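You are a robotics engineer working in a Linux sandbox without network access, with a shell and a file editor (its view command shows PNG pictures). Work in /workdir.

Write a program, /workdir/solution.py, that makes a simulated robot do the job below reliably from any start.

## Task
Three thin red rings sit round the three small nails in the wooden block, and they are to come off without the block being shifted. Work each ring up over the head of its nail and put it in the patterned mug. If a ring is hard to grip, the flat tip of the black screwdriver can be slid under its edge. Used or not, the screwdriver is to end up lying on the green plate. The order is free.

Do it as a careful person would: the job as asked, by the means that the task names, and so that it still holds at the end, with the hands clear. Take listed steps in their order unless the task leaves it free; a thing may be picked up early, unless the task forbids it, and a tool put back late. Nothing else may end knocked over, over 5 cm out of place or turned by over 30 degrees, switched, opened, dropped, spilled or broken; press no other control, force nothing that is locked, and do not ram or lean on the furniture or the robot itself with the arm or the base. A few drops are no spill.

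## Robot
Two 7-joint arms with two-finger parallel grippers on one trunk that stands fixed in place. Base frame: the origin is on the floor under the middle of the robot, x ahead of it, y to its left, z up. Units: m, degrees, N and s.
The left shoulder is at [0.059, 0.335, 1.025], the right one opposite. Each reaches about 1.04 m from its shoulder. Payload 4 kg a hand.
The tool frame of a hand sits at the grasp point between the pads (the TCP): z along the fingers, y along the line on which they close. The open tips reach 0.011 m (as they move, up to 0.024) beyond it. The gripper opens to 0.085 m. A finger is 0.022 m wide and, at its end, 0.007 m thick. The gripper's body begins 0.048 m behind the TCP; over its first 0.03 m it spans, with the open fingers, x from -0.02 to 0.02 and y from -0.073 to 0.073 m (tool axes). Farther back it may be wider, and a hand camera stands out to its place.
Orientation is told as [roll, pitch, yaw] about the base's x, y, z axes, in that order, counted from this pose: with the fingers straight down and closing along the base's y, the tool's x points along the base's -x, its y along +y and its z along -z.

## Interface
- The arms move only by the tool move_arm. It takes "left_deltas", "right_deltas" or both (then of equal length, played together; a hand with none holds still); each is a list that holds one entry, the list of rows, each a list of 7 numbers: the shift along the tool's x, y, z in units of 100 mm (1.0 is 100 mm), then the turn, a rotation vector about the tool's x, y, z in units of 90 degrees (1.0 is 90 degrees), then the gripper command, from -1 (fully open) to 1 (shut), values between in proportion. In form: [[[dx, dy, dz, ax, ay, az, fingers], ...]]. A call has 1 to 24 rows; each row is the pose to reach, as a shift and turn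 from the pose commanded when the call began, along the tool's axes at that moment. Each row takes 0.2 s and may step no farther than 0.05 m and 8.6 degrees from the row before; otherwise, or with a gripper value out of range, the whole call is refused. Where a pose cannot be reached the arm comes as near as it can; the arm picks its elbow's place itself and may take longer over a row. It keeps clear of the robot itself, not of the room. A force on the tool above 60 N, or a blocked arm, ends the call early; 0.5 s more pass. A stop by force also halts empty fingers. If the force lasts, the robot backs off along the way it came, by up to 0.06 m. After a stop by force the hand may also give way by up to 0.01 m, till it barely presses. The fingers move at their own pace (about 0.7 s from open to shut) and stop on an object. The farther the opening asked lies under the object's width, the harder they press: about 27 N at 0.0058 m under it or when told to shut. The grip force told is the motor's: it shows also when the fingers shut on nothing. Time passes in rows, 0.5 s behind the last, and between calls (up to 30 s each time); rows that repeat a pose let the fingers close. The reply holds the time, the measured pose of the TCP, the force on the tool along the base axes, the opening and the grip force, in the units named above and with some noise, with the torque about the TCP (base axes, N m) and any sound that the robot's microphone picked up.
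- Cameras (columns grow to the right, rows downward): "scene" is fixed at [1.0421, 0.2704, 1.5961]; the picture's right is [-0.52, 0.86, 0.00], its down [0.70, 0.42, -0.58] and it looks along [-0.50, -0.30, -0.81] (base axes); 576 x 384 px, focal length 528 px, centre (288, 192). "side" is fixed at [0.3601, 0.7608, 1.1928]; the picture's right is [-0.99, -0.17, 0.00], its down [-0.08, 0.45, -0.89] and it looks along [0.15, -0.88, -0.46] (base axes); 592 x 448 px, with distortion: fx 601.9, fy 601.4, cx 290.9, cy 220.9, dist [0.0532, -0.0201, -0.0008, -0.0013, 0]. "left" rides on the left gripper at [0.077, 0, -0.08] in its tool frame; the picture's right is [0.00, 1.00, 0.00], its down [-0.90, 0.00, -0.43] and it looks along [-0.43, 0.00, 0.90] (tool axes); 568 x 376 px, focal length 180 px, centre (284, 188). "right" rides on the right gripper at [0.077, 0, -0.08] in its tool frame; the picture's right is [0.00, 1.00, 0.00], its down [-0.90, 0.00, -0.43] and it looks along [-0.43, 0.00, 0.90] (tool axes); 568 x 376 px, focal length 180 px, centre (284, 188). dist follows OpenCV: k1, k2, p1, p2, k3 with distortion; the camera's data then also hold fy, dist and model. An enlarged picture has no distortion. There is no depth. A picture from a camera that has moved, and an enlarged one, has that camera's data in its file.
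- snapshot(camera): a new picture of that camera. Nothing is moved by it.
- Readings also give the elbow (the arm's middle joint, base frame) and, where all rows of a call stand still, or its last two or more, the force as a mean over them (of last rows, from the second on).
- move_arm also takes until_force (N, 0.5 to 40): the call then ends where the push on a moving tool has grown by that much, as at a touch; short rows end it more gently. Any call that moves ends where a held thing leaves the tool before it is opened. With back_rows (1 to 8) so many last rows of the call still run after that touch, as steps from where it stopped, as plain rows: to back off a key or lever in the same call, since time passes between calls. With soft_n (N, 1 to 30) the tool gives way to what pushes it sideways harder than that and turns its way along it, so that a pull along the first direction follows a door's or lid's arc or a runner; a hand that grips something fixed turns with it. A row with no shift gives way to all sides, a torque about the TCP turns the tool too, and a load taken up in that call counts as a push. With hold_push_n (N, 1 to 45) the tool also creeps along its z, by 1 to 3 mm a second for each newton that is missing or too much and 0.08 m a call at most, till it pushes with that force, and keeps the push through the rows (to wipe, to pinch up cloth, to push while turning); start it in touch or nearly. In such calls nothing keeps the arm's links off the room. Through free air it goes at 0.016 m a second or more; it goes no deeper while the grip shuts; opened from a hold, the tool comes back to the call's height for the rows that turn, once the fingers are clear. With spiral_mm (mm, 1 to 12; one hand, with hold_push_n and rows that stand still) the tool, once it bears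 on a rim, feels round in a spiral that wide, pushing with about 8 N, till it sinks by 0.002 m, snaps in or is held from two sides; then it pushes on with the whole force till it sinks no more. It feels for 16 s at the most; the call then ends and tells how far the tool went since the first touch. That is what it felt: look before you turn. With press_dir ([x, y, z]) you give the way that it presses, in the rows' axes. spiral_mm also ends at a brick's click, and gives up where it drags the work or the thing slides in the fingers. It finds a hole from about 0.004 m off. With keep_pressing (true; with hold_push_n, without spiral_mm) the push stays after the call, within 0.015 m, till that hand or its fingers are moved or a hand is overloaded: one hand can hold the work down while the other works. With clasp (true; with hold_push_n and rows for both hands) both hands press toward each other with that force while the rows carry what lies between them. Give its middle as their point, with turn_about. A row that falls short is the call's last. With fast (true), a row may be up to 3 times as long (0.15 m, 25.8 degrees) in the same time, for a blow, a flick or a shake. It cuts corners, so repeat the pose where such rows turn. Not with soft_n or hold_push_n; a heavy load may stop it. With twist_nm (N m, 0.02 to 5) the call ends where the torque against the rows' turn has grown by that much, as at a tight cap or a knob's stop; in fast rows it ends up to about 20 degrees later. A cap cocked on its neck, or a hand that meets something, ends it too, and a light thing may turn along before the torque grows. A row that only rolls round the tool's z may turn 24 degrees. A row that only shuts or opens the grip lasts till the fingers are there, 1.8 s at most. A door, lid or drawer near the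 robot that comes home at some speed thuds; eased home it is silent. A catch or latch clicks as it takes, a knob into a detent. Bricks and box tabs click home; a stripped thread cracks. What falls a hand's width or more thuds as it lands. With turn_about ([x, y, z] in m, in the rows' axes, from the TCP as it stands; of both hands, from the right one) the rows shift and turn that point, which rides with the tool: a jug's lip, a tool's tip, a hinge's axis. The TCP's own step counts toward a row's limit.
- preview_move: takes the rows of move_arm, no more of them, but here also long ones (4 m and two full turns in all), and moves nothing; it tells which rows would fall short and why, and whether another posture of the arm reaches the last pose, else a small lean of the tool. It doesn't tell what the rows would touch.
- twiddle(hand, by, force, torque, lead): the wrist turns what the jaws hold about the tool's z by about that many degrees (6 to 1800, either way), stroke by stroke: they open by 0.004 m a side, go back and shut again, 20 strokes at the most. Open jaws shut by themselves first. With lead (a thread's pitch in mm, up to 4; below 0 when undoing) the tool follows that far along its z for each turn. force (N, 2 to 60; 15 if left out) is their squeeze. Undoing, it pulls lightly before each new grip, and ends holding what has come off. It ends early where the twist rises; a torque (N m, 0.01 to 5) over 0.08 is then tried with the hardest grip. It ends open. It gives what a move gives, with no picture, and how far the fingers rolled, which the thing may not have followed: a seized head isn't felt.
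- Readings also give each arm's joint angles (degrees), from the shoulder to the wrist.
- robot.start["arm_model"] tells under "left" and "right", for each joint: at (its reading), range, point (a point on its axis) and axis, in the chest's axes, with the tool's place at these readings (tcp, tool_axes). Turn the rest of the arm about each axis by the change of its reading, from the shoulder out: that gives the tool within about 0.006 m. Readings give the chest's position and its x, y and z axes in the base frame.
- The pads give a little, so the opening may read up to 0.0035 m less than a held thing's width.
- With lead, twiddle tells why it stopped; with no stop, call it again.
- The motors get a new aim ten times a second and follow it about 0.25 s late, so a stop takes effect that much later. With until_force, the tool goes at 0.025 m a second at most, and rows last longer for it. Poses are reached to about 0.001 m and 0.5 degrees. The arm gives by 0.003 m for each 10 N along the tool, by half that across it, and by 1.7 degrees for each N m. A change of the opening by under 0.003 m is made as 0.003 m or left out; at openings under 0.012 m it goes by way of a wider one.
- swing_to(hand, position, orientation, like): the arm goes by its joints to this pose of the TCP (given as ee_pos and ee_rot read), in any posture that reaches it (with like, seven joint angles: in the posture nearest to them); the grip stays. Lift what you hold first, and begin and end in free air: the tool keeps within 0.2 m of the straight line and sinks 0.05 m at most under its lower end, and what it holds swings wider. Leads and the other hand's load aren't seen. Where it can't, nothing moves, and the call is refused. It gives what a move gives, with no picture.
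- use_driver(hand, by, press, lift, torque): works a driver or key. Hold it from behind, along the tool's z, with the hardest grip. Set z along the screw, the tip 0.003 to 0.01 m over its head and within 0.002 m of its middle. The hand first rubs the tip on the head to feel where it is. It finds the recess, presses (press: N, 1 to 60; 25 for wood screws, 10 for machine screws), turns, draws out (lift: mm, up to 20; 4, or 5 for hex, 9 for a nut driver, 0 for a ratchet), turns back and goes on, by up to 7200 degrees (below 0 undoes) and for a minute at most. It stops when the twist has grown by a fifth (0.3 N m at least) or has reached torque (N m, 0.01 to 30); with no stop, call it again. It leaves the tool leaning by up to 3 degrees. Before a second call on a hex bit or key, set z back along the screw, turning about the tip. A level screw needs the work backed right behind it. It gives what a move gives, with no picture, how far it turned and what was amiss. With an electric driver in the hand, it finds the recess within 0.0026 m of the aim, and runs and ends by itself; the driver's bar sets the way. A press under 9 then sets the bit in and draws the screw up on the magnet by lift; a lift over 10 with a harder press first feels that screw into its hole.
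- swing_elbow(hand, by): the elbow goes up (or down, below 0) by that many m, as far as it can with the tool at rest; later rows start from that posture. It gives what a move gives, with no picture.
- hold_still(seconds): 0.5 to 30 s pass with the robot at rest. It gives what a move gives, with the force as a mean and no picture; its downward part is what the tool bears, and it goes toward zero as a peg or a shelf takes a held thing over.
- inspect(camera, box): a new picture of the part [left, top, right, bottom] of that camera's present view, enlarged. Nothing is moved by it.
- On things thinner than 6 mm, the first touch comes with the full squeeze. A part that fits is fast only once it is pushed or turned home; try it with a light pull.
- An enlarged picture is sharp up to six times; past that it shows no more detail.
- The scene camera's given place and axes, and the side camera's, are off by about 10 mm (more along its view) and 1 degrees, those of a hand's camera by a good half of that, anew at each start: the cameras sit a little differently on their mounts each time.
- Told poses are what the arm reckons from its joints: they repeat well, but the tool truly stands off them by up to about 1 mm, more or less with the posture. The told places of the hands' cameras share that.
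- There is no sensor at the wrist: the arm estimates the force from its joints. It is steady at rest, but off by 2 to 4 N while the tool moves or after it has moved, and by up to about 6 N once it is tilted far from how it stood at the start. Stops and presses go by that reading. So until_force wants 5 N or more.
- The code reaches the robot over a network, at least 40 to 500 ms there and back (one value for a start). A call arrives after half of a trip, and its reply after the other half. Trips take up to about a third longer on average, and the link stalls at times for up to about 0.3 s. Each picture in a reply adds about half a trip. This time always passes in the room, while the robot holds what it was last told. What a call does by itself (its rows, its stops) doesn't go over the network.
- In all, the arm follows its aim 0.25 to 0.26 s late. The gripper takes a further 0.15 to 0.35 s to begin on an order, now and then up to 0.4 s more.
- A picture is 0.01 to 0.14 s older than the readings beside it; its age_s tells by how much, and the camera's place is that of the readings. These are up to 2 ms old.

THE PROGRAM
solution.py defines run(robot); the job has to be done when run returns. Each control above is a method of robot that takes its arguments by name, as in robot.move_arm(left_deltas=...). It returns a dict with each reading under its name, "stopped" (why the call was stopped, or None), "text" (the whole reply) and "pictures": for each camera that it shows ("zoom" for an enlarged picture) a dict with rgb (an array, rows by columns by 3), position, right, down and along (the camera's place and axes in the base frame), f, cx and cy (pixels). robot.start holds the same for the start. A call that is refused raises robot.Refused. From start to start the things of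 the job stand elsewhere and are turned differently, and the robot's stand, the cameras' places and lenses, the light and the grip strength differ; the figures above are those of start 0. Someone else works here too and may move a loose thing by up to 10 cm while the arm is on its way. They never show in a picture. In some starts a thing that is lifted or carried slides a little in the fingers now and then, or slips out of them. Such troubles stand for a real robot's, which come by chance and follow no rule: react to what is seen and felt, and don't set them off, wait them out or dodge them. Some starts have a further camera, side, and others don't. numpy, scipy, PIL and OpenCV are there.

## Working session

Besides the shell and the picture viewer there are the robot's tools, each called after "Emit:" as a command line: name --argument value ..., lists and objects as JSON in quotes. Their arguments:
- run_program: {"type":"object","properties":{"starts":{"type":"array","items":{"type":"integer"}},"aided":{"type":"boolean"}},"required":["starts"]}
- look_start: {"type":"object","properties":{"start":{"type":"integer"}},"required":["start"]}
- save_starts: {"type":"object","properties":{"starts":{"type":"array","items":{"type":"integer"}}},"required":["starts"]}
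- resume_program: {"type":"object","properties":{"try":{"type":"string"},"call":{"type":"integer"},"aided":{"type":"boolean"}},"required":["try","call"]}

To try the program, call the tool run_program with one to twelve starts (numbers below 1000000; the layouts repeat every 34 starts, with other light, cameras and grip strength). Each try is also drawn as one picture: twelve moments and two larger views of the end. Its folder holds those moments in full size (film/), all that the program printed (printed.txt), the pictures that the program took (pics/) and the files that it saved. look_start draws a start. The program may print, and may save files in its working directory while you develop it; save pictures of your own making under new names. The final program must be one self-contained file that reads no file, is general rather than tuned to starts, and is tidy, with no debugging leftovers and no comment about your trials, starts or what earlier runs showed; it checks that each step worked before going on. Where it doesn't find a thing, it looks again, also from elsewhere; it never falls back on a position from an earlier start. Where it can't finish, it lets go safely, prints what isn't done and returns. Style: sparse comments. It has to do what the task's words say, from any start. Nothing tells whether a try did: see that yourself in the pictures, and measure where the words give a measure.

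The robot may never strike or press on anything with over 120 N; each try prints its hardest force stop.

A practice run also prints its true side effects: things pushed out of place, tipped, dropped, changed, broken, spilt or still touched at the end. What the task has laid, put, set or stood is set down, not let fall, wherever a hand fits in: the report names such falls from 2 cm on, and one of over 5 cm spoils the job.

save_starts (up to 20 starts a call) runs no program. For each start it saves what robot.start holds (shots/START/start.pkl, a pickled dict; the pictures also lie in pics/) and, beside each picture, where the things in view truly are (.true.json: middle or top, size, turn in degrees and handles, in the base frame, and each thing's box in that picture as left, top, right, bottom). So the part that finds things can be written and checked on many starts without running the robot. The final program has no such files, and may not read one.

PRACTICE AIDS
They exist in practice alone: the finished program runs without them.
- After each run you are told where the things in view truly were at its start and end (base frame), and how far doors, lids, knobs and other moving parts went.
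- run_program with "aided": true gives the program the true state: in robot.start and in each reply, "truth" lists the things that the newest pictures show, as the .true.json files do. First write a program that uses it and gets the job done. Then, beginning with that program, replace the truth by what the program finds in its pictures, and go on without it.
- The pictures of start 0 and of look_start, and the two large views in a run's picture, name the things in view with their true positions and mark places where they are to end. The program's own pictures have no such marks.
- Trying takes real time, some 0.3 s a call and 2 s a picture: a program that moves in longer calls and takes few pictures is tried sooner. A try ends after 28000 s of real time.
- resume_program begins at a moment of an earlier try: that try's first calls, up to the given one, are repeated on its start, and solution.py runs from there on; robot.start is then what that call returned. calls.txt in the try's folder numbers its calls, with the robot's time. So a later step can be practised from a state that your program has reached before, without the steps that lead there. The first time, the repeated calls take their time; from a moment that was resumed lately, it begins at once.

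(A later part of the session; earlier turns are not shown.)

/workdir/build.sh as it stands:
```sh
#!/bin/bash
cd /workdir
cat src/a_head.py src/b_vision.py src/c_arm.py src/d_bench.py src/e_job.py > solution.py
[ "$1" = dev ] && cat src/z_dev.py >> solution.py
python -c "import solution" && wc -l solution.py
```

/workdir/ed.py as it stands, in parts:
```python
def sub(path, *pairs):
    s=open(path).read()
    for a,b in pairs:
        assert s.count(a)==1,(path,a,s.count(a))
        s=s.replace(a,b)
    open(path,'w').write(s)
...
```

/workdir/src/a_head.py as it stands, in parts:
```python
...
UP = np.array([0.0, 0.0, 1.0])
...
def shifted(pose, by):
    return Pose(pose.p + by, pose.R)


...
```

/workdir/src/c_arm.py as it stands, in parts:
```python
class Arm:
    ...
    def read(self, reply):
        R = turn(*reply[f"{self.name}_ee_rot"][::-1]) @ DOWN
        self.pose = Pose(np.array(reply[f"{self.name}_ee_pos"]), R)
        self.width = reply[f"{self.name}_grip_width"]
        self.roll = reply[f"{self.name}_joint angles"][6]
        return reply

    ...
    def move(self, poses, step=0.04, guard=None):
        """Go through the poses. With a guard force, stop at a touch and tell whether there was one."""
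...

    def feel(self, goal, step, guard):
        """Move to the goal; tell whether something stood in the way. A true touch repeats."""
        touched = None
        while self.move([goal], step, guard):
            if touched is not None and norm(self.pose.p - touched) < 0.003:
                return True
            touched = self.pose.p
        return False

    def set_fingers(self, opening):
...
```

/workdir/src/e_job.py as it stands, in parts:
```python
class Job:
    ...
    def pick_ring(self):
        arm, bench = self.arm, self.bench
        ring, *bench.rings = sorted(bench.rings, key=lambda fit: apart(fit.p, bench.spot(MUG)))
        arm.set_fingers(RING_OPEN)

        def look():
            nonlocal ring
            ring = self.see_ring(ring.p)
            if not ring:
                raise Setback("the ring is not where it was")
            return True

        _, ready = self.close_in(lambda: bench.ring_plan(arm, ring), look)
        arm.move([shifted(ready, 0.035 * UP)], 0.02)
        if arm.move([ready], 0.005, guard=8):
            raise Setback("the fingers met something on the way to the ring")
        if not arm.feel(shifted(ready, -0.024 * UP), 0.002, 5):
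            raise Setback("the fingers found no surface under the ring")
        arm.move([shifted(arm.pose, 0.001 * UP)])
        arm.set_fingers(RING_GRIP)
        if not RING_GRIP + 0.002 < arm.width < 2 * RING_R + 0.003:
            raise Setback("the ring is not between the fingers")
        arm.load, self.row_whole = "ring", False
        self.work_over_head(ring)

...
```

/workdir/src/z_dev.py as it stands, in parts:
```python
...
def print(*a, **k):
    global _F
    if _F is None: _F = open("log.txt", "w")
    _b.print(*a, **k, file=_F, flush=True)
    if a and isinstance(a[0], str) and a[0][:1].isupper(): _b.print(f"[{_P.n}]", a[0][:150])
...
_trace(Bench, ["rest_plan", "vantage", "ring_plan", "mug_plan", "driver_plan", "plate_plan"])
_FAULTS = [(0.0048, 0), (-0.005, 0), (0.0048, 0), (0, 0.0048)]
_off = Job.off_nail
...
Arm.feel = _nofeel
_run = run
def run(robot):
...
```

```bash
cd /workdir && for d in runs/017* runs/018*; do echo == $d; grep -E "g=[0-9].*STOP" $d/log.txt | cut -c1-175; done | head -120; grep -c cocked runs/01[78]*/log.txt
```

```text
== runs/017_start55
  [71] t=86.7 l rows=12 g=5 p=[0.538, -0.0287, 0.7696] r=[0.0, -0.2, 150.1] F=[-1.7, 1.6, -0.6] w=0.0363 f=0.0 j7=-8.4 STOP stopped in row 7 (left hand): touch
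  [72] t=87.9 l rows=8 g=5 p=[0.5382, -0.0289, 0.7696] r=[0.0, -0.2, 150.1] F=[-2.5, 1.7, -0.7] w=0.0363 f=0.0 j7=-8.4 STOP stopped in row 3 (left hand): touch
  [77] t=94.8 l rows=9 g=6 p=[0.5401, -0.0297, 0.7943] r=[0.0, -0.3, 149.8] F=[-3.1, 2.7, -1.9] w=0.0248 f=10.8 j7=-8.0 STOP stopped in row 8 (left hand): touch
  [79] t=100.8 l rows=10 g=6 p=[0.5456, -0.033, 0.7933] r=[0.1, 0.4, 149.8] F=[-3.5, 1.3, -0.1] w=0.0248 f=10.9 j7=-7.9 STOP stopped in row 8 (left hand): touch
  [81] t=106.3 l rows=10 g=6 p=[0.5387, -0.0295, 0.7906] r=[-0.5, 0.1, 149.8] F=[-2.2, 1.0, -2.1] w=0.0248 f=10.7 j7=-8.5 STOP stopped in row 7 (left hand): touch
  [83] t=111.5 l rows=10 g=6 p=[0.539, -0.0324, 0.7899] r=[0.1, 0.1, 149.8] F=[-2.2, 1.7, -2.5] w=0.0248 f=10.4 j7=-8.3 STOP stopped in row 7 (left hand): touch
  [106] t=143.1 l rows=12 g=5 p=[0.5981, -0.0863, 0.7697] r=[-0.2, 0.0, 119.9] F=[-1.4, -0.4, 0.2] w=0.0363 f=0.0 j7=18.8 STOP stopped in row 7 (left hand): touch
  [107] t=144.5 l rows=8 g=5 p=[0.5985, -0.0865, 0.7697] r=[-0.2, 0.0, 119.9] F=[-0.7, -0.4, 0.9] w=0.0363 f=0.3 j7=18.8 STOP stopped in row 4 (left hand): touch
  [112] t=150.8 l rows=10 g=6 p=[0.5959, -0.0837, 0.789] r=[0.1, 0.3, 119.9] F=[-1.3, 1.1, -1.5] w=0.0244 f=11.1 j7=19.0 STOP stopped in row 7 (left hand): touch
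  [135] t=182.4 l rows=12 g=5 p=[0.4862, 0.0256, 0.7697] r=[0.0, 0.0, 120.2] F=[-1.8, 1.4, -0.2] w=0.0359 f=0.8 j7=16.2 STOP stopped in row 6 (left hand): touch
  [136] t=183.9 l rows=8 g=5 p=[0.4859, 0.026, 0.7697] r=[0.0, 0.0, 120.2] F=[-1.5, 1.3, -2.2] w=0.0359 f=0.6 j7=16.2 STOP stopped in row 4 (left hand): touch
  [141] t=190.1 l rows=10 g=6 p=[0.4823, 0.0228, 0.7852] r=[-0.1, 0.1, 120.2] F=[-0.6, 2.3, -2.4] w=0.0252 f=10.7 j7=15.9 STOP stopped in row 5 (left hand): touch
  [143] t=194.6 l rows=10 g=6 p=[0.4834, 0.0191, 0.7861] r=[-0.1, 0.1, 120.2] F=[-1.5, 0.4, -1.9] w=0.0252 f=10.8 j7=15.7 STOP stopped in row 5 (left hand): touch
  [145] t=199.7 l rows=10 g=6 p=[0.4798, 0.0271, 0.7902] r=[-0.1, 0.1, 120.2] F=[-0.3, 1.4, -1.3] w=0.0252 f=10.7 j7=16.0 STOP stopped in row 7 (left hand): touch
  [147] t=204.8 l rows=9 g=6 p=[0.4798, 0.0209, 0.7862] r=[-0.1, 0.0, 120.2] F=[-1.8, 0.4, -1.3] w=0.0252 f=11.0 j7=15.5 STOP stopped in row 5 (left hand): touch
  [149] t=209.7 l rows=10 g=6 p=[0.4846, 0.0251, 0.7899] r=[-0.1, 0.1, 120.2] F=[-1.2, 1.3, -1.5] w=0.0252 f=11.0 j7=16.2 STOP stopped in row 7 (left hand): touch
  [167] t=227.5 l rows=12 g=5 p=[0.4869, 0.0264, 0.7696] r=[0.0, 0.0, 119.7] F=[-1.1, 0.1, -0.6] w=0.0359 f=0.1 j7=16.3 STOP stopped in row 7 (left hand): touch
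  [168] t=228.6 l rows=8 g=5 p=[0.4868, 0.0263, 0.7696] r=[0.0, 0.0, 119.7] F=[-1.5, 0.7, -0.7] w=0.0363 f=0.3 j7=16.3 STOP stopped in row 3 (left hand): touch
== runs/017_start56
  [73] t=115.3 l rows=12 g=5 p=[0.5376, -0.029, 0.7697] r=[0.1, 0.1, 149.8] F=[2.0, 0.4, 0.0] w=0.0356 f=0.3 j7=-6.2 STOP stopped in row 8 (left hand): touch
  [74] t=116.9 l rows=8 g=5 p=[0.5374, -0.0289, 0.7697] r=[0.1, 0.1, 149.8] F=[2.1, 0.1, 0.4] w=0.036 f=0.2 j7=-6.2 STOP stopped in row 4 (left hand): touch
  [79] t=125.2 l rows=10 g=6 p=[0.5398, -0.0293, 0.7933] r=[0.2, 0.1, 149.8] F=[-0.7, 0.4, -2.2] w=0.0248 f=18.2 j7=-6.1 STOP stopped in row 9 (left hand): touch
  [80] t=128.4 l rows=15 g=6 p=[0.5394, -0.0297, 0.7762] r=[0.2, 0.1, 149.8] F=[1.7, 0.9, -0.2] w=0.0248 f=17.1 j7=-6.2 STOP stopped in row 12 (left hand): touch
  [81] t=131.1 l rows=10 g=6 p=[0.5434, -0.0314, 0.7932] r=[0.2, 0.3, 149.8] F=[1.3, 0.2, -1.3] w=0.0248 f=18.0 j7=-6.2 STOP stopped in row 9 (left hand): touch
  [83] t=137.3 l rows=10 g=6 p=[0.5368, -0.0266, 0.791] r=[0.2, -0.1, 149.9] F=[-0.8, 0.9, -1.4] w=0.0248 f=17.7 j7=-6.2 STOP stopped in row 8 (left hand): touch
  [85] t=143.0 l rows=10 g=6 p=[0.5396, -0.0328, 0.7898] r=[0.1, 0.3, 149.8] F=[-0.8, 1.3, -0.5] w=0.0248 f=17.7 j7=-6.7 STOP stopped in row 7 (left hand): touch
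  [87] t=148.8 l rows=9 g=6 p=[0.5427, -0.0278, 0.7925] r=[0.3, 0.1, 149.8] F=[-0.1, -1.0, 4.5] w=0.0248 f=17.8 j7=-6.0 STOP stopped in row 7 (left hand): touch
  [88] t=151.6 l rows=8 g=6 p=[0.5371, -0.0273, 0.7707] r=[0.1, 0.3, 149.8] F=[-0.5, 0.4, 3.3] w=0.0248 f=17.9 j7=-6.4 STOP stopped in row 8 (left hand): touch
  [108] t=174.6 l rows=12 g=5 p=[0.5365, -0.027, 0.7698] r=[-0.1, 0.0, 139.9] F=[1.1, 1.5, 1.1] w=0.036 f=0.1 j7=1.5 STOP stopped in row 7 (left hand): touch
  [109] t=176.2 l rows=8 g=5 p=[0.5368, -0.0274, 0.7697] r=[-0.1, 0.0, 139.9] F=[0.9, 1.1, 1.3] w=0.036 f=0.3 j7=1.5 STOP stopped in row 4 (left hand): touch
  [114] t=184.5 l rows=10 g=6 p=[0.5343, -0.0233, 0.7906] r=[-0.1, 0.1, 139.9] F=[0.4, 0.8, -1.7] w=0.0248 f=15.9 j7=1.6 STOP stopped in row 8 (left hand): touch
  [138] t=225.7 l rows=13 g=5 p=[0.4804, 0.0305, 0.7698] r=[0.1, 0.2, 109.9] F=[1.1, 1.4, 1.7] w=0.0356 f=0.0 j7=25.9 STOP stopped in row 9 (left hand): touch
  [139] t=227.2 l rows=8 g=5 p=[0.4807, 0.0304, 0.7698] r=[0.1, 0.2, 109.9] F=[0.7, 0.9, 0.7] w=0.0356 f=0.1 j7=25.9 STOP stopped in row 3 (left hand): touch
  [144] t=235.0 l rows=10 g=6 p=[0.4764, 0.0298, 0.7885] r=[0.1, 0.2, 109.9] F=[-0.6, 0.6, -2.6] w=0.0244 f=17.5 j7=25.8 STOP stopped in row 7 (left hand): touch
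  [146] t=240.5 l rows=10 g=6 p=[0.4784, 0.0245, 0.7884] r=[0.1, 0.3, 109.9] F=[0.5, 0.5, -2.2] w=0.0244 f=17.6 j7=25.6 STOP stopped in row 6 (left hand): touch
  [148] t=246.0 l rows=9 g=6 p=[0.4752, 0.0328, 0.7891] r=[0.0, 0.3, 109.9] F=[-0.2, 0.4, 0.4] w=0.0244 f=17.4 j7=25.8 STOP stopped in row 6 (left hand): touch
  [150] t=251.7 l rows=10 g=6 p=[0.4737, 0.0282, 0.7884] r=[0.1, 0.2, 109.9] F=[1.3, 0.3, -0.7] w=0.0244 f=17.5 j7=25.3 STOP stopped in row 6 (left hand): touch
  [174] t=292.2 l rows=12 g=5 p=[0.5914, -0.0804, 0.7696] r=[0.0, -0.1, 100.3] F=[0.2, -0.1, 0.8] w=0.036 f=0.6 j7=36.6 STOP stopped in row 8 (left hand): touch
  [175] t=293.8 l rows=8 g=5 p=[0.5917, -0.0805, 0.7696] r=[0.0, -0.1, 100.3] F=[0.2, 0.2, 0.2] w=0.036 f=0.1 j7=36.7 STOP stopped in row 3 (left hand): touch
== runs/017_start57
  [71] t=94.4 l rows=12 g=5 p=[0.5932, -0.0145, 0.7698] r=[0.0, 0.1, 150.0] F=[-1.1, -0.5, 0.4] w=0.0363 f=0.1 j7=-3.8 STOP stopped in row 9 (left hand): touch
  [72] t=96.0 l rows=8 g=5 p=[0.5935, -0.0138, 0.77] r=[0.0, 0.1, 150.0] F=[-1.1, -0.5, 1.7] w=0.0367 f=0.0 j7=-3.8 STOP stopped in row 4 (left hand): touch
  [77] t=103.8 l rows=10 g=6 p=[0.5965, -0.0158, 0.7892] r=[0.0, 0.3, 150.0] F=[-0.6, 0.5, 0.5] w=0.025 f=14.8 j7=-3.8 STOP stopped in row 7 (left hand): touch
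  [79] t=109.2 l rows=10 g=6 p=[0.6011, -0.0184, 0.7901] r=[-0.2, 0.1, 150.0] F=[-3.2, 1.4, -1.3] w=0.025 f=15.2 j7=-3.8 STOP stopped in row 7 (left hand): touch
  [81] t=114.4 l rows=9 g=6 p=[0.5946, -0.0151, 0.7873] r=[-0.2, 0.3, 150.0] F=[0.8, -0.2, 0.3] w=0.025 f=15.0 j7=-4.0 STOP stopped in row 6 (left hand): touch
  [83] t=119.4 l rows=10 g=6 p=[0.5962, -0.0183, 0.7889] r=[-0.2, 0.2, 150.0] F=[0.0, -1.6, -1.9] w=0.025 f=14.9 j7=-4.1 STOP stopped in row 7 (left hand): touch
  [85] t=124.3 l rows=10 g=6 p=[0.5983, -0.0139, 0.7865] r=[-0.1, 0.4, 150.0] F=[1.8, -0.2, -0.1] w=0.025 f=14.4 j7=-3.7 STOP stopped in row 6 (left hand): touch
  [106] t=145.9 l rows=12 g=5 p=[0.5924, -0.0158, 0.77] r=[0.0, 0.0, 160.0] F=[0.0, -0.4, 0.8] w=0.0355 f=0.4 j7=-12.9 STOP stopped in row 9 (left hand): touch
  [107] t=147.4 l rows=8 g=5 p=[0.5919, -0.0149, 0.77] r=[0.0, -0.1, 160.0] F=[-0.7, -0.4, 1.6] w=0.0355 f=0.3 j7=-12.9 STOP stopped in row 4 (left hand): touch
  [112] t=155.1 l rows=10 g=6 p=[0.5921, -0.0148, 0.7882] r=[0.2, -0.1, 159.9] F=[-0.2, -0.2, -3.1] w=0.025 f=17.0 j7=-12.7 STOP stopped in row 8 (left hand): touch
  [135] t=190.2 l rows=13 g=5 p=[0.5393, 0.0398, 0.77] r=[0.0, -0.1, 130.1] F=[-0.1, 0.0, 2.0] w=0.0359 f=0.0 j7=13.6 STOP stopped in row 7 (left hand): touch
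  [136] t=191.8 l rows=8 g=5 p=[0.5399, 0.0393, 0.7698] r=[0.0, -0.1, 130.2] F=[-0.2, 0.1, 3.8] w=0.0359 f=0.0 j7=13.6 STOP stopped in row 4 (left hand): touch
  [141] t=198.8 l rows=10 g=6 p=[0.5369, 0.0381, 0.7892] r=[0.0, -0.1, 130.2] F=[-0.5, -0.5, -1.7] w=0.025 f=16.2 j7=13.4 STOP stopped in row 7 (left hand): touch
  [143] t=203.9 l rows=10 g=6 p=[0.5388, 0.0349, 0.7895] r=[0.0, -0.1, 130.2] F=[-1.9, 0.7, -1.6] w=0.025 f=16.1 j7=13.3 STOP stopped in row 6 (left hand): touch
  [145] t=209.3 l rows=9 g=6 p=[0.534, 0.0413, 0.7894] r=[0.0, -0.1, 130.2] F=[0.5, -1.3, -3.0] w=0.025 f=15.8 j7=13.4 STOP stopped in row 6 (left hand): touch
  [147] t=214.6 l rows=9 g=6 p=[0.5336, 0.0355, 0.7894] r=[0.0, -0.1, 130.1] F=[0.9, -0.4, -1.2] w=0.025 f=16.3 j7=13.0 STOP stopped in row 6 (left hand): touch
  [149] t=219.8 l rows=10 g=6 p=[0.5391, 0.0396, 0.7897] r=[-0.1, 0.0, 130.2] F=[0.2, 0.0, -1.1] w=0.025 f=16.5 j7=13.5 STOP stopped in row 7 (left hand): touch
  [169] t=240.4 l rows=12 g=5 p=[0.5389, 0.0394, 0.7698] r=[0.1, -0.1, 140.0] F=[0.0, -0.5, 0.4] w=0.0355 f=0.1 j7=5.1 STOP stopped in row 9 (left hand): touch
  [170] t=241.7 l rows=8 g=5 p=[0.5391, 0.0396, 0.7698] r=[0.1, -0.1, 140.0] F=[0.0, -0.6, -0.3] w=0.0355 f=0.0 j7=5.1 STOP stopped in row 3 (left hand): touch
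  [196] t=277.4 l rows=13 g=5 p=[0.4777, 0.0975, 0.7699] r=[0.0, 0.1, 129.9] F=[1.3, 0.2, 1.1] w=0.0359 f=0.1 j7=13.8 STOP stopped in row 8 (left hand): touch
  [197] t=278.8 l rows=8 g=5 p=[0.4778, 0.097, 0.7699] r=[0.0, 0.1, 129.9] F=[0.7, -0.5, 1.3] w=0.0359 f=0.1 j7=13.8 STOP stopped in row 3 (left hand): touch
== runs/017_start58
  [37] t=40.2 r rows=5 g=6 p=[0.48, -0.028, 0.6856] r=[0.0, -0.2, 133.0] F=[-2.7, -0.6, 0.8] w=0.0464 f=0.1 j7=-74.0 STOP stopped in row 5 (right hand): touch
  [38] t=41.6 r rows=2 g=6 p=[0.4791, -0.0289, 0.6853] r=[-0.3, -0.2, 133.0] F=[-2.0, 0.4, 1.2] w=0.0464 f=0.1 j7=-73.8 STOP stopped in row 2 (right hand): touch
  [101] t=118.4 l rows=12 g=5 p=[0.6644, -0.0142, 0.7692] r=[0.1, 0.3, 149.7] F=[0.2, 2.7, 1.9] w=0.036 f=0.0 j7=0.6 STOP stopped in row 7 (left hand): touch
  [102] t=119.6 l rows=8 g=5 p=[0.6634, -0.0136, 0.7693] r=[-0.4, -0.1, 150.2] F=[0.0, 1.3, 1.5] w=0.036 f=0.0 j7=-0.2 STOP stopped in row 3 (left hand): touch
  [107] t=125.8 l rows=10 g=6 p=[0.6686, -0.0161, 0.7859] r=[-0.5, 0.0, 150.2] F=[0.3, 1.0, -0.3] w=0.0248 f=28.2 j7=-0.1 STOP stopped in row 6 (left hand): touch
  [109] t=130.9 l rows=10 g=6 p=[0.673, -0.0181, 0.786] r=[-0.5, 0.1, 150.2] F=[0.2, -0.3, -5.2] w=0.0248 f=27.9 j7=0.0 STOP stopped in row 7 (left hand): touch
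  [111] t=135.7 l rows=9 g=6 p=[0.6657, -0.0137, 0.7868] r=[-0.5, -0.2, 150.2] F=[0.2, 0.1, -1.5] w=0.0248 f=28.3 j7=-0.1 STOP stopped in row 6 (left hand): touch
  [113] t=140.3 l rows=10 g=6 p=[0.6671, -0.0183, 0.7866] r=[-0.4, 0.3, 150.2] F=[1.5, 0.8, -1.8] w=0.0248 f=28.6 j7=-0.3 STOP stopped in row 6 (left hand): touch
  [115] t=145.3 l rows=9 g=6 p=[0.6701, -0.0131, 0.7862] r=[-0.7, -0.1, 150.2] F=[2.2, -0.1, -3.2] w=0.0248 f=28.5 j7=0.0 STOP stopped in row 7 (left hand): touch
  [136] t=164.5 l rows=12 g=5 p=[0.6639, -0.0149, 0.7692] r=[0.0, 0.0, 159.7] F=[0.4, 0.8, 3.3] w=0.0364 f=0.2 j7=-8.9 STOP stopped in row 8 (left hand): touch
  [137] t=165.9 l rows=8 g=5 p=[0.6639, -0.0149, 0.7692] r=[0.0, -0.1, 159.8] F=[-0.3, -0.4, 1.4] w=0.0364 f=0.0 j7=-9.0 STOP stopped in row 4 (left hand): touch
  [142] t=172.4 l rows=10 g=6 p=[0.6646, -0.0144, 0.7872] r=[0.1, -0.4, 160.2] F=[1.6, -0.5, -4.0] w=0.0248 f=28.4 j7=-9.4 STOP stopped in row 7 (left hand): touch
  [166] t=202.6 l rows=12 g=5 p=[0.6116, 0.0388, 0.7693] r=[0.0, -0.1, 130.0] F=[0.8, 1.5, 2.4] w=0.0356 f=0.0 j7=19.3 STOP stopped in row 8 (left hand): touch
  [167] t=204.1 l rows=8 g=5 p=[0.6121, 0.0399, 0.7692] r=[0.0, -0.1, 130.0] F=[1.2, 1.4, 3.7] w=0.0356 f=0.1 j7=19.4 STOP stopped in row 5 (left hand): touch
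  [172] t=210.0 l rows=9 g=6 p=[0.6086, 0.0375, 0.7885] r=[0.0, 0.0, 130.0] F=[0.4, 0.9, -0.9] w=0.0248 f=27.1 j7=19.1 STOP stopped in row 6 (left hand): touch
  [174] t=214.9 l rows=10 g=6 p=[0.6104, 0.0349, 0.788] r=[0.0, -0.1, 130.0] F=[-0.4, 3.0, -1.5] w=0.0248 f=27.5 j7=19.0 STOP stopped in row 7 (left hand): touch
  [176] t=219.8 l rows=9 g=6 p=[0.6068, 0.041, 0.7877] r=[0.0, 0.0, 130.0] F=[-0.1, 0.8, -2.8] w=0.0244 f=27.1 j7=19.2 STOP stopped in row 6 (left hand): touch
  [178] t=224.4 l rows=9 g=6 p=[0.6063, 0.0347, 0.7868] r=[0.0, 0.0, 129.9] F=[-0.4, 1.2, -0.9] w=0.0244 f=26.8 j7=18.7 STOP stopped in row 5 (left hand): touch
  [180] t=229.0 l rows=9 g=6 p=[0.6114, 0.0396, 0.7915] r=[0.1, 0.0, 130.0] F=[-1.5, -0.4, 1.0] w=0.0244 f=26.6 j7=19.4 STOP stopped in row 6 (left hand): touch
  [181] t=231.7 l rows=8 g=6 p=[0.6125, 0.0402, 0.7702] r=[0.0, 0.0, 129.9] F=[-0.1, 2.9, 1.3] w=0.0244 f=26.8 j7=19.3 STOP stopped in row 8 (left hand): touch
  [200] t=248.0 l rows=12 g=5 p=[0.6098, 0.0406, 0.7692] r=[0.0, 0.0, 140.1] F=[-0.8, 0.9, 1.7] w=0.0364 f=0.0 j7=10.2 STOP stopped in row 8 (left hand): touch
  [201] t=249.3 l rows=8 g=5 p=[0.6089, 0.0413, 0.7692] r=[0.0, 0.0, 140.1] F=[-0.7, 0.4, 1.8] w=0.0364 f=0.3 j7=10.2 STOP stopped in row 4 (left hand): touch
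  [227] t=281.1 l rows=12 g=5 p=[0.5521, 0.0969, 0.7694] r=[0.0, 0.0, 140.2] F=[-0.8, 1.7, 1.9] w=0.0369 f=0.0 j7=11.4 STOP stopped in row 6 (left hand): touch
  [228] t=282.4 l rows=8 g=5 p=[0.5523, 0.0967, 0.7693] r=[0.0, 0.0, 140.2] F=[-0.2, 1.6, 1.5] w=0.0369 f=0.0 j7=11.4 STOP stopped in row 3 (left hand): touch
== runs/018_start59
  [72] t=108.2 l rows=12 g=5 p=[0.4802, 0.0288, 0.7694] r=[0.0, -0.1, 149.9] F=[0.1, -0.8, 2.5] w=0.0361 f=0.1 j7=-8.3 STOP stopped in row 8 (left hand): touch
  [73] t=109.6 l rows=8 g=5 p=[0.4803, 0.0286, 0.7694] r=[0.0, -0.1, 149.9] F=[1.2, -0.8, 0.4] w=0.0361 f=0.0 j7=-8.4 STOP stopped in row 3 (left hand): touch
  [78] t=117.4 l rows=10 g=6 p=[0.4837, 0.0272, 0.79] r=[0.0, -0.1, 149.9] F=[0.0, 1.9, -0.1] w=0.0247 f=15.0 j7=-8.2 STOP stopped in row 8 (left hand): touch
  [98] t=137.4 l rows=13 g=5 p=[0.4827, 0.0273, 0.7696] r=[-0.2, 0.0, 140.0] F=[1.0, 0.2, 0.5] w=0.0361 f=0.1 j7=-0.7 STOP stopped in row 8 (left hand): touch
  [99] t=138.7 l rows=8 g=5 p=[0.4829, 0.0269, 0.7696] r=[-0.2, 0.0, 140.0] F=[0.6, -0.1, 1.5] w=0.0361 f=0.1 j7=-0.7 STOP stopped in row 3 (left hand): touch
  [104] t=146.7 l rows=10 g=6 p=[0.4752, 0.0332, 0.7896] r=[-0.3, 0.1, 140.0] F=[-0.5, -0.9, -1.6] w=0.0247 f=15.8 j7=-0.7 STOP stopped in row 7 (left hand): touch
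  [124] t=166.2 l rows=12 g=5 p=[0.4754, 0.0343, 0.7697] r=[0.2, 0.0, 140.0] F=[2.1, -1.5, 0.3] w=0.0357 f=0.4 j7=-0.6 STOP stopped in row 7 (left hand): touch
  [125] t=167.5 l rows=8 g=5 p=[0.4752, 0.0342, 0.7698] r=[0.2, 0.0, 140.0] F=[1.1, -1.2, 0.4] w=0.0357 f=0.0 j7=-0.6 STOP stopped in row 2 (left hand): touch
  [130] t=175.3 l rows=10 g=6 p=[0.4815, 0.0277, 0.7885] r=[0.2, 0.0, 140.0] F=[-2.0, 1.2, -0.1] w=0.0243 f=14.2 j7=-0.4 STOP stopped in row 7 (left hand): touch
  [150] t=196.7 l rows=12 g=5 p=[0.4823, 0.0268, 0.7696] r=[-0.1, 0.1, 139.8] F=[-0.5, 1.7, 0.9] w=0.0357 f=0.4 j7=-0.9 STOP stopped in row 7 (left hand): touch
  [151] t=198.0 l rows=8 g=5 p=[0.4825, 0.0264, 0.7696] r=[-0.1, 0.2, 139.8] F=[-0.4, 0.9, 1.0] w=0.0357 f=0.3 j7=-1.0 STOP stopped in row 3 (left hand): touch
  [156] t=205.6 l rows=10 g=6 p=[0.4755, 0.0271, 0.788] r=[-0.1, 0.3, 139.8] F=[0.4, 0.0, -2.9] w=0.0243 f=14.3 j7=-1.3 STOP stopped in row 7 (left hand): touch
  [176] t=226.6 l rows=13 g=5 p=[0.4746, 0.0269, 0.7696] r=[0.0, 0.1, 139.8] F=[-1.4, -2.2, -0.3] w=0.0357 f=0.0 j7=-1.6 STOP stopped in row 6 (left hand): touch
  [177] t=228.0 l rows=8 g=5 p=[0.4745, 0.0269, 0.7696] r=[0.0, 0.1, 139.8] F=[-1.6, -1.2, -0.9] w=0.0357 f=0.1 j7=-1.6 STOP stopped in row 3 (left hand): touch
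  [203] t=270.5 l rows=13 g=5 p=[0.5324, -0.0258, 0.7701] r=[-0.2, 0.2, 129.6] F=[-0.6, 0.7, 6.2] w=0.0293 f=0.6 j7=7.1 STOP stopped in row 10 (left hand): touch
  [204] t=271.8 l rows=9 g=5 p=[0.5327, -0.0244, 0.7696] r=[0.0, 0.1, 130.0] F=[0.2, 0.1, 2.1] w=0.0361 f=0.2 j7=7.0 STOP stopped in row 3 (left hand): touch
  [230] t=311.9 l rows=12 g=5 p=[0.5908, -0.0798, 0.7693] r=[0.0, 0.0, 129.8] F=[0.4, -0.3, 3.0] w=0.0365 f=0.1 j7=8.7 STOP stopped in row 9 (left hand): touch
  [231] t=313.7 l rows=8 g=5 p=[0.5908, -0.0798, 0.7694] r=[0.0, -0.1, 130.2] F=[0.2, -0.3, 0.8] w=0.0365 f=0.1 j7=8.3 STOP stopped in row 5 (left hand): touch
== runs/018_start60
  [44] t=58.0 r rows=10 g=5 p=[0.702, -0.1318, 0.7023] r=[-0.1, -0.1, -44.7] F=[-1.1, 0.5, 1.8] w=0.0344 f=30.8 j7=106.2 STOP stopped in row 10 (right hand): touch
  [45] t=59.7 r rows=2 g=5 p=[0.701, -0.1315, 0.7024] r=[-0.1, 0.1, -44.7] F=[-0.9, -0.3, 2.0] w=0.0344 f=30.5 j7=106.2 STOP stopped in row 2 (right hand): touch
  [73] t=94.3 l rows=13 g=5 p=[0.4448, 0.1348, 0.77] r=[0.1, 0.1, 150.0] F=[-0.6, 0.9, 2.0] w=0.0364 f=0.1 j7=12.5 STOP stopped in row 7 (left hand): touch
  [74] t=96.1 l rows=8 g=5 p=[0.4454, 0.1347, 0.7698] r=[0.1, 0.1, 150.0] F=[0.3, 1.0, 1.3] w=0.0364 f=0.0 j7=12.4 STOP stopped in row 5 (left hand): the force on the tool pas
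  [92] t=111.7 l rows=12 g=5 p=[0.4445, 0.1347, 0.7699] r=[0.0, -0.1, 140.0] F=[-0.2, 1.2, 2.2] w=0.0364 f=0.3 j7=20.0 STOP stopped in row 6 (left hand): touch
  [93] t=112.8 l rows=8 g=5 p=[0.4448, 0.1346, 0.7699] r=[0.0, 0.0, 140.0] F=[0.6, 1.5, 1.5] w=0.0364 f=0.1 j7=20.0 STOP stopped in row 2 (left hand): touch
  [98] t=119.9 l rows=10 g=6 p=[0.4488, 0.1312, 0.7875] r=[-0.1, 0.1, 140.0] F=[-0.6, 2.0, -1.4] w=0.0248 f=19.9 j7=19.3 STOP stopped in row 6 (left hand): touch
  [118] t=138.3 l rows=13 g=5 p=[0.4485, 0.1309, 0.7698] r=[0.0, 0.0, 140.0] F=[-0.4, 0.9, 1.2] w=0.0369 f=0.1 j7=19.5 STOP stopped in row 8 (left hand): touch
  [119] t=139.6 l rows=8 g=5 p=[0.4483, 0.131, 0.7698] r=[0.0, -0.1, 140.0] F=[-0.9, 1.3, 0.9] w=0.0369 f=0.2 j7=19.4 STOP stopped in row 3 (left hand): touch
  [124] t=146.5 l rows=10 g=6 p=[0.4491, 0.1319, 0.7885] r=[-0.1, 0.1, 140.0] F=[1.1, 0.5, -1.4] w=0.0244 f=18.0 j7=19.1 STOP stopped in row 7 (left hand): touch
  [144] t=164.7 l rows=13 g=5 p=[0.4413, 0.1382, 0.7698] r=[0.0, 0.0, 140.0] F=[-0.7, -0.6, 0.6] w=0.0356 f=0.0 j7=18.5 STOP stopped in row 7 (left hand): touch
  [145] t=166.1 l rows=8 g=5 p=[0.4407, 0.1383, 0.7697] r=[0.0, -0.1, 140.0] F=[-0.1, 1.1, 4.0] w=0.0356 f=0.0 j7=18.5 STOP stopped in row 4 (left hand): touch
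  [150] t=173.3 l rows=9 g=6 p=[0.4471, 0.1332, 0.789] r=[0.0, 0.1, 140.0] F=[0.2, -0.2, -2.4] w=0.0244 f=17.6 j7=17.8 STOP stopped in row 6 (left hand): touch
runs/017_start55/log.txt:0
runs/017_start56/log.txt:0
runs/017_start57/log.txt:0
runs/017_start58/log.txt:0
runs/018_start59/log.txt:0
runs/018_start60/log.txt:0
runs/018_start61/log.txt:0
```

```bash
cd /workdir && cat runs/018_start60/printed.txt | head -40; grep -il "hardest" runs/*/* 2>/dev/null | head; grep -h "passed its limit\|force on the tool pas" runs/*/log.txt | cut -c1-220 | head -20
```

```text
[74] Setback: the left arm stopped: stopped in row 5 (left hand): the force on the tool passed its limit at 60 N (the readings are from after the stop); th
[96] FAULT
[100] Setback: the ring caught on the nail's head.
[122] FAULT
[126] Setback: the ring caught on the nail's head.
[148] FAULT
[152] Setback: the ring caught on the nail's head.
[174] FAULT
[178] Setback: the ring caught on the nail's head.
  [171] t=236.7 r rows=23 g=None p=[0.355, 0.2829, 0.9684] r=[0.7, 20.7, -137.4] F=[-1.5, 1.1, 0.7] w=0.0099 f=0.6 j7=-60.6 STOP stopped in row 9 (right hand): the force on the tool passed its limit at 60 N (the readings
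Setback: the right arm stopped: stopped in row 9 (right hand): the force on the tool passed its limit at 60 N (the readings are from after the stop) (hand on the other arm); the commanded pose is now the measured one.
  [212] t=290.9 r rows=22 g=None p=[0.4138, 0.3201, 0.8938] r=[2.1, 29.1, -41.0] F=[-1.1, -0.2, 0.9] w=0.0464 f=0.0 j7=84.1 STOP stopped in row 21 (right hand): the force on the tool passed its limit at 60 N (the reading
Setback: the right arm stopped: stopped in row 21 (right hand): the force on the tool passed its limit at 60 N (the readings are from after the stop) (hand on the other arm); the commanded pose is now the measured one.
  [216] t=294.3 r rows=6 g=None p=[0.3981, 0.2915, 0.8649] r=[-1.8, 20.5, -42.2] F=[-1.4, 0.7, -7.0] w=0.0464 f=0.1 j7=80.6 STOP stopped in row 6 (right hand): the force on the tool passed its limit at 60 N (the readings
  [74] t=96.1 l rows=8 g=5 p=[0.4454, 0.1347, 0.7698] r=[0.1, 0.1, 150.0] F=[0.3, 1.0, 1.3] w=0.0364 f=0.0 j7=12.4 STOP stopped in row 5 (left hand): the force on the tool passed its limit at 60 N (the readings are from 
Setback: the left arm stopped: stopped in row 5 (left hand): the force on the tool passed its limit at 60 N (the readings are from after the stop); the commanded pose is now the measured one.
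```

```bash
cd /workdir && cp solution.py exp/dev_faulty.py && cat > solution.py <<'EOF'
import numpy as np
def run(robot):
    g = 1 - 2 * 0.036 / 0.085
    def show(tag, r):
        print(tag, r["time"], r["left_ee_pos"], r["left_wrist_force"], r["left_grip_width"], r["stopped"])
    show("start", robot.start)
    for k in range(6):
        show("push", robot.move_arm(left_deltas=[[[0, 0, 0.015, 0, 0, 0, g]]]))
    show("back", robot.move_arm(left_deltas=[[[0, 0, -0.14, 0, 0, 0, g]]]))
    for step in (0.02, 0.01, 0.005):
        for k in range(3):
            n = min(24, int(0.16 / step))
            show(f"feel {step}", robot.move_arm(left_deltas=[[[0, 0, step * (i + 1), 0, 0, 0, g] for i in range(n)]], until_force=5))
            show(f"again {step}", robot.move_arm(left_deltas=[[[0, 0, step * (i + 1), 0, 0, 0, g] for i in range(n)]], until_force=5))
            show("back", robot.move_arm(left_deltas=[[[0, 0, -0.05, 0, 0, 0, g]]]))
EOF
```

```text
(no output)
```

Emit:
resume_program --try "018_start60" --call 73 --aided true

```text
start 60: the program ran to its end; ended at 147 s after 34 calls; force stops 0; side effects: none; picture: runs/019_start60/film.png
truly, at the start (base frame, m): hose washer middle [0.445, 0.134, 0.749], turned -135.0 degrees; mug middle [0.477, 0.343, 0.698], turned 23.0 degrees; hose washer middle [0.502, 0.078, 0.749], turned -135.0 degrees; hose washer middle [0.559, 0.021, 0.749], turned -90.0 degrees; flat screwdriver middle [0.398, 0.042, 0.673], turned -38.0 degrees; plate middle [0.737, -0.168, 0.669], turned 55.0 degrees; third nail middle [0.559, 0.021, 0.761], slid to 0.0 (shut 0.0, open 0.022); first nail middle [0.445, 0.134, 0.761], slid to 0.0 (shut 0.0, open 0.022); second nail middle [0.502, 0.078, 0.761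], slid to 0.0 (shut 0.0, open 0.022); blocking with nails middle [0.502, 0.078, 0.702], turned -135.0 degrees; kettle lid middle [0.763, 0.416, 0.873], turned to -0.0 degrees (shut 0.0, open 82.0); kettle switch middle [0.653, 0.41, 0.696], turned to 0.0 degrees (shut 0.0, open 14.0); kettle middle [0.751, 0.391, 0.772], turned -115.0 degrees
truly, at the end (base frame, m): hose washer middle [0.445, 0.136, 0.749], turned -135.0 degrees; mug middle [0.477, 0.343, 0.698], turned 23.0 degrees; hose washer middle [0.501, 0.081, 0.749], turned -135.0 degrees; hose washer middle [0.557, 0.025, 0.749], turned -90.0 degrees; flat screwdriver middle [0.743, -0.178, 0.687], turned -45.0 degrees; plate middle [0.738, -0.169, 0.669], turned 56.0 degrees; first nail middle [0.446, 0.134, 0.761], slid to 0.0 (shut 0.0, open 0.022); second nail middle [0.503, 0.077, 0.761], slid to -0.0 (shut 0.0, open 0.022); blocking with nails middle [0.503, 0.077, 0.702], turned -135.0 degrees; third nail middle [0.56, 0.021, 0.761], slid to -0.0 (shut 0.0, open 0.022); plywood board middle [0.728, 0.162, 0.649], turned -135.0 degrees; kettle switch middle [0.653, 0.409, 0.696], turned to 0.0 degrees (shut 0.0, open 14.0); kettle middle [0.751, 0.39, 0.772], turned -115.0 degrees; kettle lid middle [0.763, 0.416, 0.873], turned to -0.0 degrees (shut 0.0, open 82.0); kettle base middle [0.764, 0.419, 0.669], turned -115.0 degrees; microwave time dial middle [0.245, 0.494, 0.597], turned to -0.0 degrees (shut 0.0, open 330.0)
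truly, parts that move: third nail slides from 0 (shut) to 22 (open) mm: 0 at the start, 0 to 0 on the way, -0 at the end; first nail slides from 0 (shut) to 22 (open) mm: 0 at the start, 0 to 0 on the way, 0 at the end; second nail slides from 0 (shut) to 22 (open) mm: 0 at the start, 0 to 0 on the way, -0 at the end; kettle lid turns from 0 (shut) to 82 (open) degrees: -0 at the start, -0 to -0 on the way, -0 at the end; kettle switch turns from 0 (shut) to 14 (open) degrees: 0 at the start, 0 to 0 on the way, 0 at the end; microwave time dial turns from 0 (shut) to 330 (open) degrees: -0 at the start, -0 to -0 on the way, -0 at the end
and): the force on the tool changed by as much as was asked; the commanded pose now lies on the row's line, as far along as the tool got
again 0.01 121.9 [0.4458, 0.1349, 0.77] [-1.1, 1.9, 1.9] 0.0364 stopped in row 3 (left hand): the force on the tool changed by as much as was asked; the commanded pose now lies on the row's line, as far along as the tool got
back 122.8 [0.4457, 0.1349, 0.7745] [-1.2, 1.2, 0.4] 0.0364 None
feel 0.01 125.2 [0.4454, 0.1348, 0.7697] [-1.0, 1.4, 1.5] 0.0364 stopped in row 8 (left hand): the force on the tool changed by as much as was asked; the commanded pose now lies on the row's line, as far along as the tool got
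again 0.01 126.7 [0.4454, 0.1348, 0.7697] [-0.2, 1.1, 1.9] 0.0364 stopped in row 4 (left hand): the force on the tool changed by as much as was asked; the commanded pose now lies on the row's line, as far along as the tool got
back 127.6 [0.4453, 0.1347, 0.775] [-0.7, 0.7, 1.1] 0.0364 None
feel 0.005 131.2 [0.4452, 0.1348, 0.77] [-0.3, -0.4, 1.6] 0.0364 stopped in row 14 (left hand): the force on the tool changed by as much as was asked; the commanded pose now lies on the row's line, as far along as the tool got
again 0.005 132.9 [0.4453, 0.1347, 0.77] [-0.6, 0.0, 2.4] 0.0364 stopped in row 5 (left hand): the force on the tool changed by as much as was asked; the commanded pose now lies on the row's line, as far along as the tool got
back 133.9 [0.4455, 0.1348, 0.7751] [-0.6, 0.3, 0.5] 0.0364 None
feel 0.005 137.6 [0.4451, 0.1349, 0.7697] [-0.6, 0.3, 2.6] 0.0364 stopped in row 15 (left hand): the force on the tool changed by as much as was asked; the commanded pose now lies on the row's line, as far along as the tool got
again 0.005 139.4 [0.4454, 0.1347, 0.7697] [-0.1, 0.1, 2.0] 0.0364 stopped in row 6 (left hand): the force on the tool changed by as much as was asked; the commanded pose now lies on the row's line, as far along as the tool got
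back 140.3 [0.4456, 0.1349, 0.7745] [0.4, 0.2, 0.7] 0.0364 None
feel 0.005 144.1 [0.4451, 0.1348, 0.7699] [-0.5, 0.8, 0.9] 0.0364 stopped in row 15 (left hand): the force on the tool changed by as much as was asked; the commanded pose now lies on the row's line, as far along as the tool got
again 0.005 145.7 [0.4451, 0.1348, 0.77] [-0.3, 0.7, 0.7] 0.0364 stopped in row 5 (left hand): the force on the tool changed by as much as was asked; the commanded pose now lies on the row's line, as far along as the tool got
back 146.6 [0.4459, 0.1352, 0.775] [0.0, 0.9, -1.0] 0.0364 None
```

```bash
cd /workdir && cut -c1-130 runs/019_start60/printed.txt; sed -n 70,112p runs/019_start60/calls.txt | tr '\n' ';'
```

```text
start 94.3 [0.4447, 0.135, 0.7699] [-0.6, 0.9, 2.0] 0.0364 stopped in row 7 (left hand): the force on the tool changed by as much 
push 95.5 [0.4447, 0.1349, 0.7697] [-1.9, 1.1, 7.1] 0.0364 None
push 96.5 [0.4452, 0.1349, 0.7697] [0.0, 1.5, 2.4] 0.0364 None
push 97.3 [0.445, 0.1349, 0.7696] [-0.4, 0.6, 9.0] 0.0364 None
push 98.2 [0.4455, 0.1348, 0.769] [0.1, -0.1, 3.4] 0.0369 None
push 99.6 [0.4459, 0.1353, 0.7693] [0.7, 0.7, 1.8] 0.0364 None
push 100.6 [0.4461, 0.1352, 0.7696] [-0.6, 0.5, 11.0] 0.0364 None
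back 101.4 [0.4454, 0.1351, 0.78] [-1.5, 1.3, 0.4] 0.0364 None
feel 0.02 103.7 [0.445, 0.1351, 0.7696] [-1.7, 1.6, 1.1] 0.0364 stopped in row 8 (left hand): the force on the tool changed by as 
again 0.02 105.0 [0.4452, 0.1351, 0.7697] [-1.6, 0.7, 1.6] 0.0364 stopped in row 3 (left hand): the force on the tool changed by a
back 105.9 [0.4452, 0.1351, 0.7745] [-1.1, 0.6, 0.2] 0.0364 None
feel 0.02 107.8 [0.4457, 0.1347, 0.7699] [-1.0, 1.0, 2.8] 0.0364 stopped in row 6 (left hand): the force on the tool changed by as
again 0.02 109.0 [0.4456, 0.1348, 0.7699] [-0.7, 0.6, 2.0] 0.0364 stopped in row 2 (left hand): the force on the tool changed by a
back 109.8 [0.4454, 0.1349, 0.7751] [0.0, 0.9, -1.3] 0.0364 None
feel 0.02 111.4 [0.4454, 0.135, 0.7699] [-0.5, 1.1, 1.9] 0.0364 stopped in row 4 (left hand): the force on the tool changed by as 
again 0.02 112.7 [0.4456, 0.1351, 0.7698] [0.5, 1.2, 1.6] 0.0364 stopped in row 3 (left hand): the force on the tool changed by as
back 113.6 [0.4455, 0.1351, 0.775] [0.8, 0.7, -0.4] 0.0364 None
feel 0.01 115.8 [0.4454, 0.1347, 0.7698] [-0.4, -0.5, 1.0] 0.0364 stopped in row 8 (left hand): the force on the tool changed by a
again 0.01 117.3 [0.4454, 0.1348, 0.7698] [0.4, 0.1, 0.7] 0.0364 stopped in row 4 (left hand): the force on the tool changed by as
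back 118.2 [0.4452, 0.1348, 0.775] [-0.3, 0.8, -0.1] 0.0364 None
feel 0.01 120.6 [0.4457, 0.1348, 0.77] [-1.5, 0.9, 1.5] 0.0364 stopped in row 8 (left hand): the force on the tool changed by as m
again 0.01 121.9 [0.4458, 0.1349, 0.77] [-1.1, 1.9, 1.9] 0.0364 stopped in row 3 (left hand): the force on the tool changed by as 
back 122.8 [0.4457, 0.1349, 0.7745] [-1.2, 1.2, 0.4] 0.0364 None
feel 0.01 125.2 [0.4454, 0.1348, 0.7697] [-1.0, 1.4, 1.5] 0.0364 stopped in row 8 (left hand): the force on the tool changed by as
again 0.01 126.7 [0.4454, 0.1348, 0.7697] [-0.2, 1.1, 1.9] 0.0364 stopped in row 4 (left hand): the force on the tool changed by a
back 127.6 [0.4453, 0.1347, 0.775] [-0.7, 0.7, 1.1] 0.0364 None
feel 0.005 131.2 [0.4452, 0.1348, 0.77] [-0.3, -0.4, 1.6] 0.0364 stopped in row 14 (left hand): the force on the tool changed by a
again 0.005 132.9 [0.4453, 0.1347, 0.77] [-0.6, 0.0, 2.4] 0.0364 stopped in row 5 (left hand): the force on the tool changed by as
back 133.9 [0.4455, 0.1348, 0.7751] [-0.6, 0.3, 0.5] 0.0364 None
feel 0.005 137.6 [0.4451, 0.1349, 0.7697] [-0.6, 0.3, 2.6] 0.0364 stopped in row 15 (left hand): the force on the tool changed by 
again 0.005 139.4 [0.4454, 0.1347, 0.7697] [-0.1, 0.1, 2.0] 0.0364 stopped in row 6 (left hand): the force on the tool changed by 
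back 140.3 [0.4456, 0.1349, 0.7745] [0.4, 0.2, 0.7] 0.0364 None
feel 0.005 144.1 [0.4451, 0.1348, 0.7699] [-0.5, 0.8, 0.9] 0.0364 stopped in row 15 (left hand): the force on the tool changed by 
again 0.005 145.7 [0.4451, 0.1348, 0.77] [-0.3, 0.7, 0.7] 0.0364 stopped in row 5 (left hand): the force on the tool changed by as
back 146.6 [0.4459, 0.1352, 0.775] [0.0, 0.9, -1.0] 0.0364 None
70 89.3 s preview_move;71 90.2 s move_arm;72 92.3 s move_arm;73 94.3 s move_arm;74 95.5 s move_arm;75 96.5 s move_arm;76 97.3 s move_arm;77 98.2 s move_arm;78 99.6 s move_arm;79 100.6 s move_arm;80 101.4 s move_arm;81 103.7 s move_arm;82 105.0 s move_arm;83 105.9 s move_arm;84 107.8 s move_arm;85 109.0 s move_arm;86 109.8 s move_arm;87 111.4 s move_arm;88 112.7 s move_arm;89 113.6 s move_arm;90 115.8 s move_arm;91 117.3 s move_arm;92 118.2 s move_arm;93 120.6 s move_arm;94 121.9 s move_arm;95 122.8 s move_arm;96 125.2 s move_arm;97 126.7 s move_arm;98 127.6 s move_arm;99 131.2 s move_arm;100 132.9 s move_arm;101 133.9 s move_arm;102 137.6 s move_arm;103 139.4 s move_arm;104 140.3 s move_arm;105 144.1 s move_arm;106 145.7 s move_arm;107 146.6 s move_arm;
```

```bash
cd /workdir && cat ed.py && python - <<'EOF'
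from ed import *
sub(C, ('''    def feel(self, goal, step, guard):
        """Move to the goal; tell whether something stood in the way. A true touch repeats."""
        touched = None
        while self.move([goal], step, guard):
            if touched is not None and norm(self.pose.p - touched) < 0.003:
                return True
            touched = self.pose.p
        return False
''', '''    def feel(self, goal, step, guard, due=0.005):
        """Move to the goal and tell whether something was met. A touch before it is due has to repeat."""
        places = [goal.p]
        while self.move([goal], step, guard):
            if norm(self.pose.p - goal.p) < due or norm(self.pose.p - places[-1]) < 0.003:
                return True
            places.append(self.pose.p)
        return False
'''))
sub(J, ("arm.feel(shifted(ready, -0.024 * UP), 0.002, 5)", "arm.feel(shifted(ready, -0.02 * UP), 0.001, 5, due=0.015)"))
s = open(Z).read()
a, b = s.index("_FAULTS = "), s.index("_run = run")
open("exp/faults.txt", "w").write(s[a:b])
open(Z, "w").write(s[:a] + s[b:])
EOF
./build.sh dev && tail -12 solution.py && python -c "import ast;ast.parse(open('solution.py').read())"
```

```text
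def sub(path, *pairs):
    s=open(path).read()
    for a,b in pairs:
        assert s.count(a)==1,(path,a,s.count(a))
        s=s.replace(a,b)
    open(path,'w').write(s)
def between(path,a,b,new):
    s=open(path).read(); i=s.index(a); j=s.index(b,i) if b else len(s)
    open(path,'w').write(s[:i]+new+s[j:])
A,B,C,D,J,Z=['src/'+n+'.py' for n in 'a_head b_vision c_arm d_bench e_job z_dev'.split()]
1233 solution.py
        setattr(cls, n, mk(n, getattr(cls, n)))
_trace(Job, ["calibrate", "locate", "pick_driver", "lay_driver", "pick_ring", "drop_ring", "search_rings", "recover", "set_down"])
_trace(Bench, ["rest_plan", "vantage", "ring_plan", "mug_plan", "driver_plan", "plate_plan"])
_run = run
def run(robot):
    global _P
    _P = _Proxy(robot); _P.truth = robot.start.get("truth")
    try:
        _run(_P)
    finally:
        _pickle.dump(_LOG, open("finds.pkl", "wb"))
```

```bash
cd /workdir && python - <<'EOF'
from ed import *
sub(C, ('''        places = [goal.p]
''','''        last = goal.p
'''), ('norm(self.pose.p - places[-1])', 'norm(self.pose.p - last)'), ('places.append(self.pose.p)', 'last = self.pose.p'))
EOF
./build.sh dev
```

```text
1233 solution.py
```

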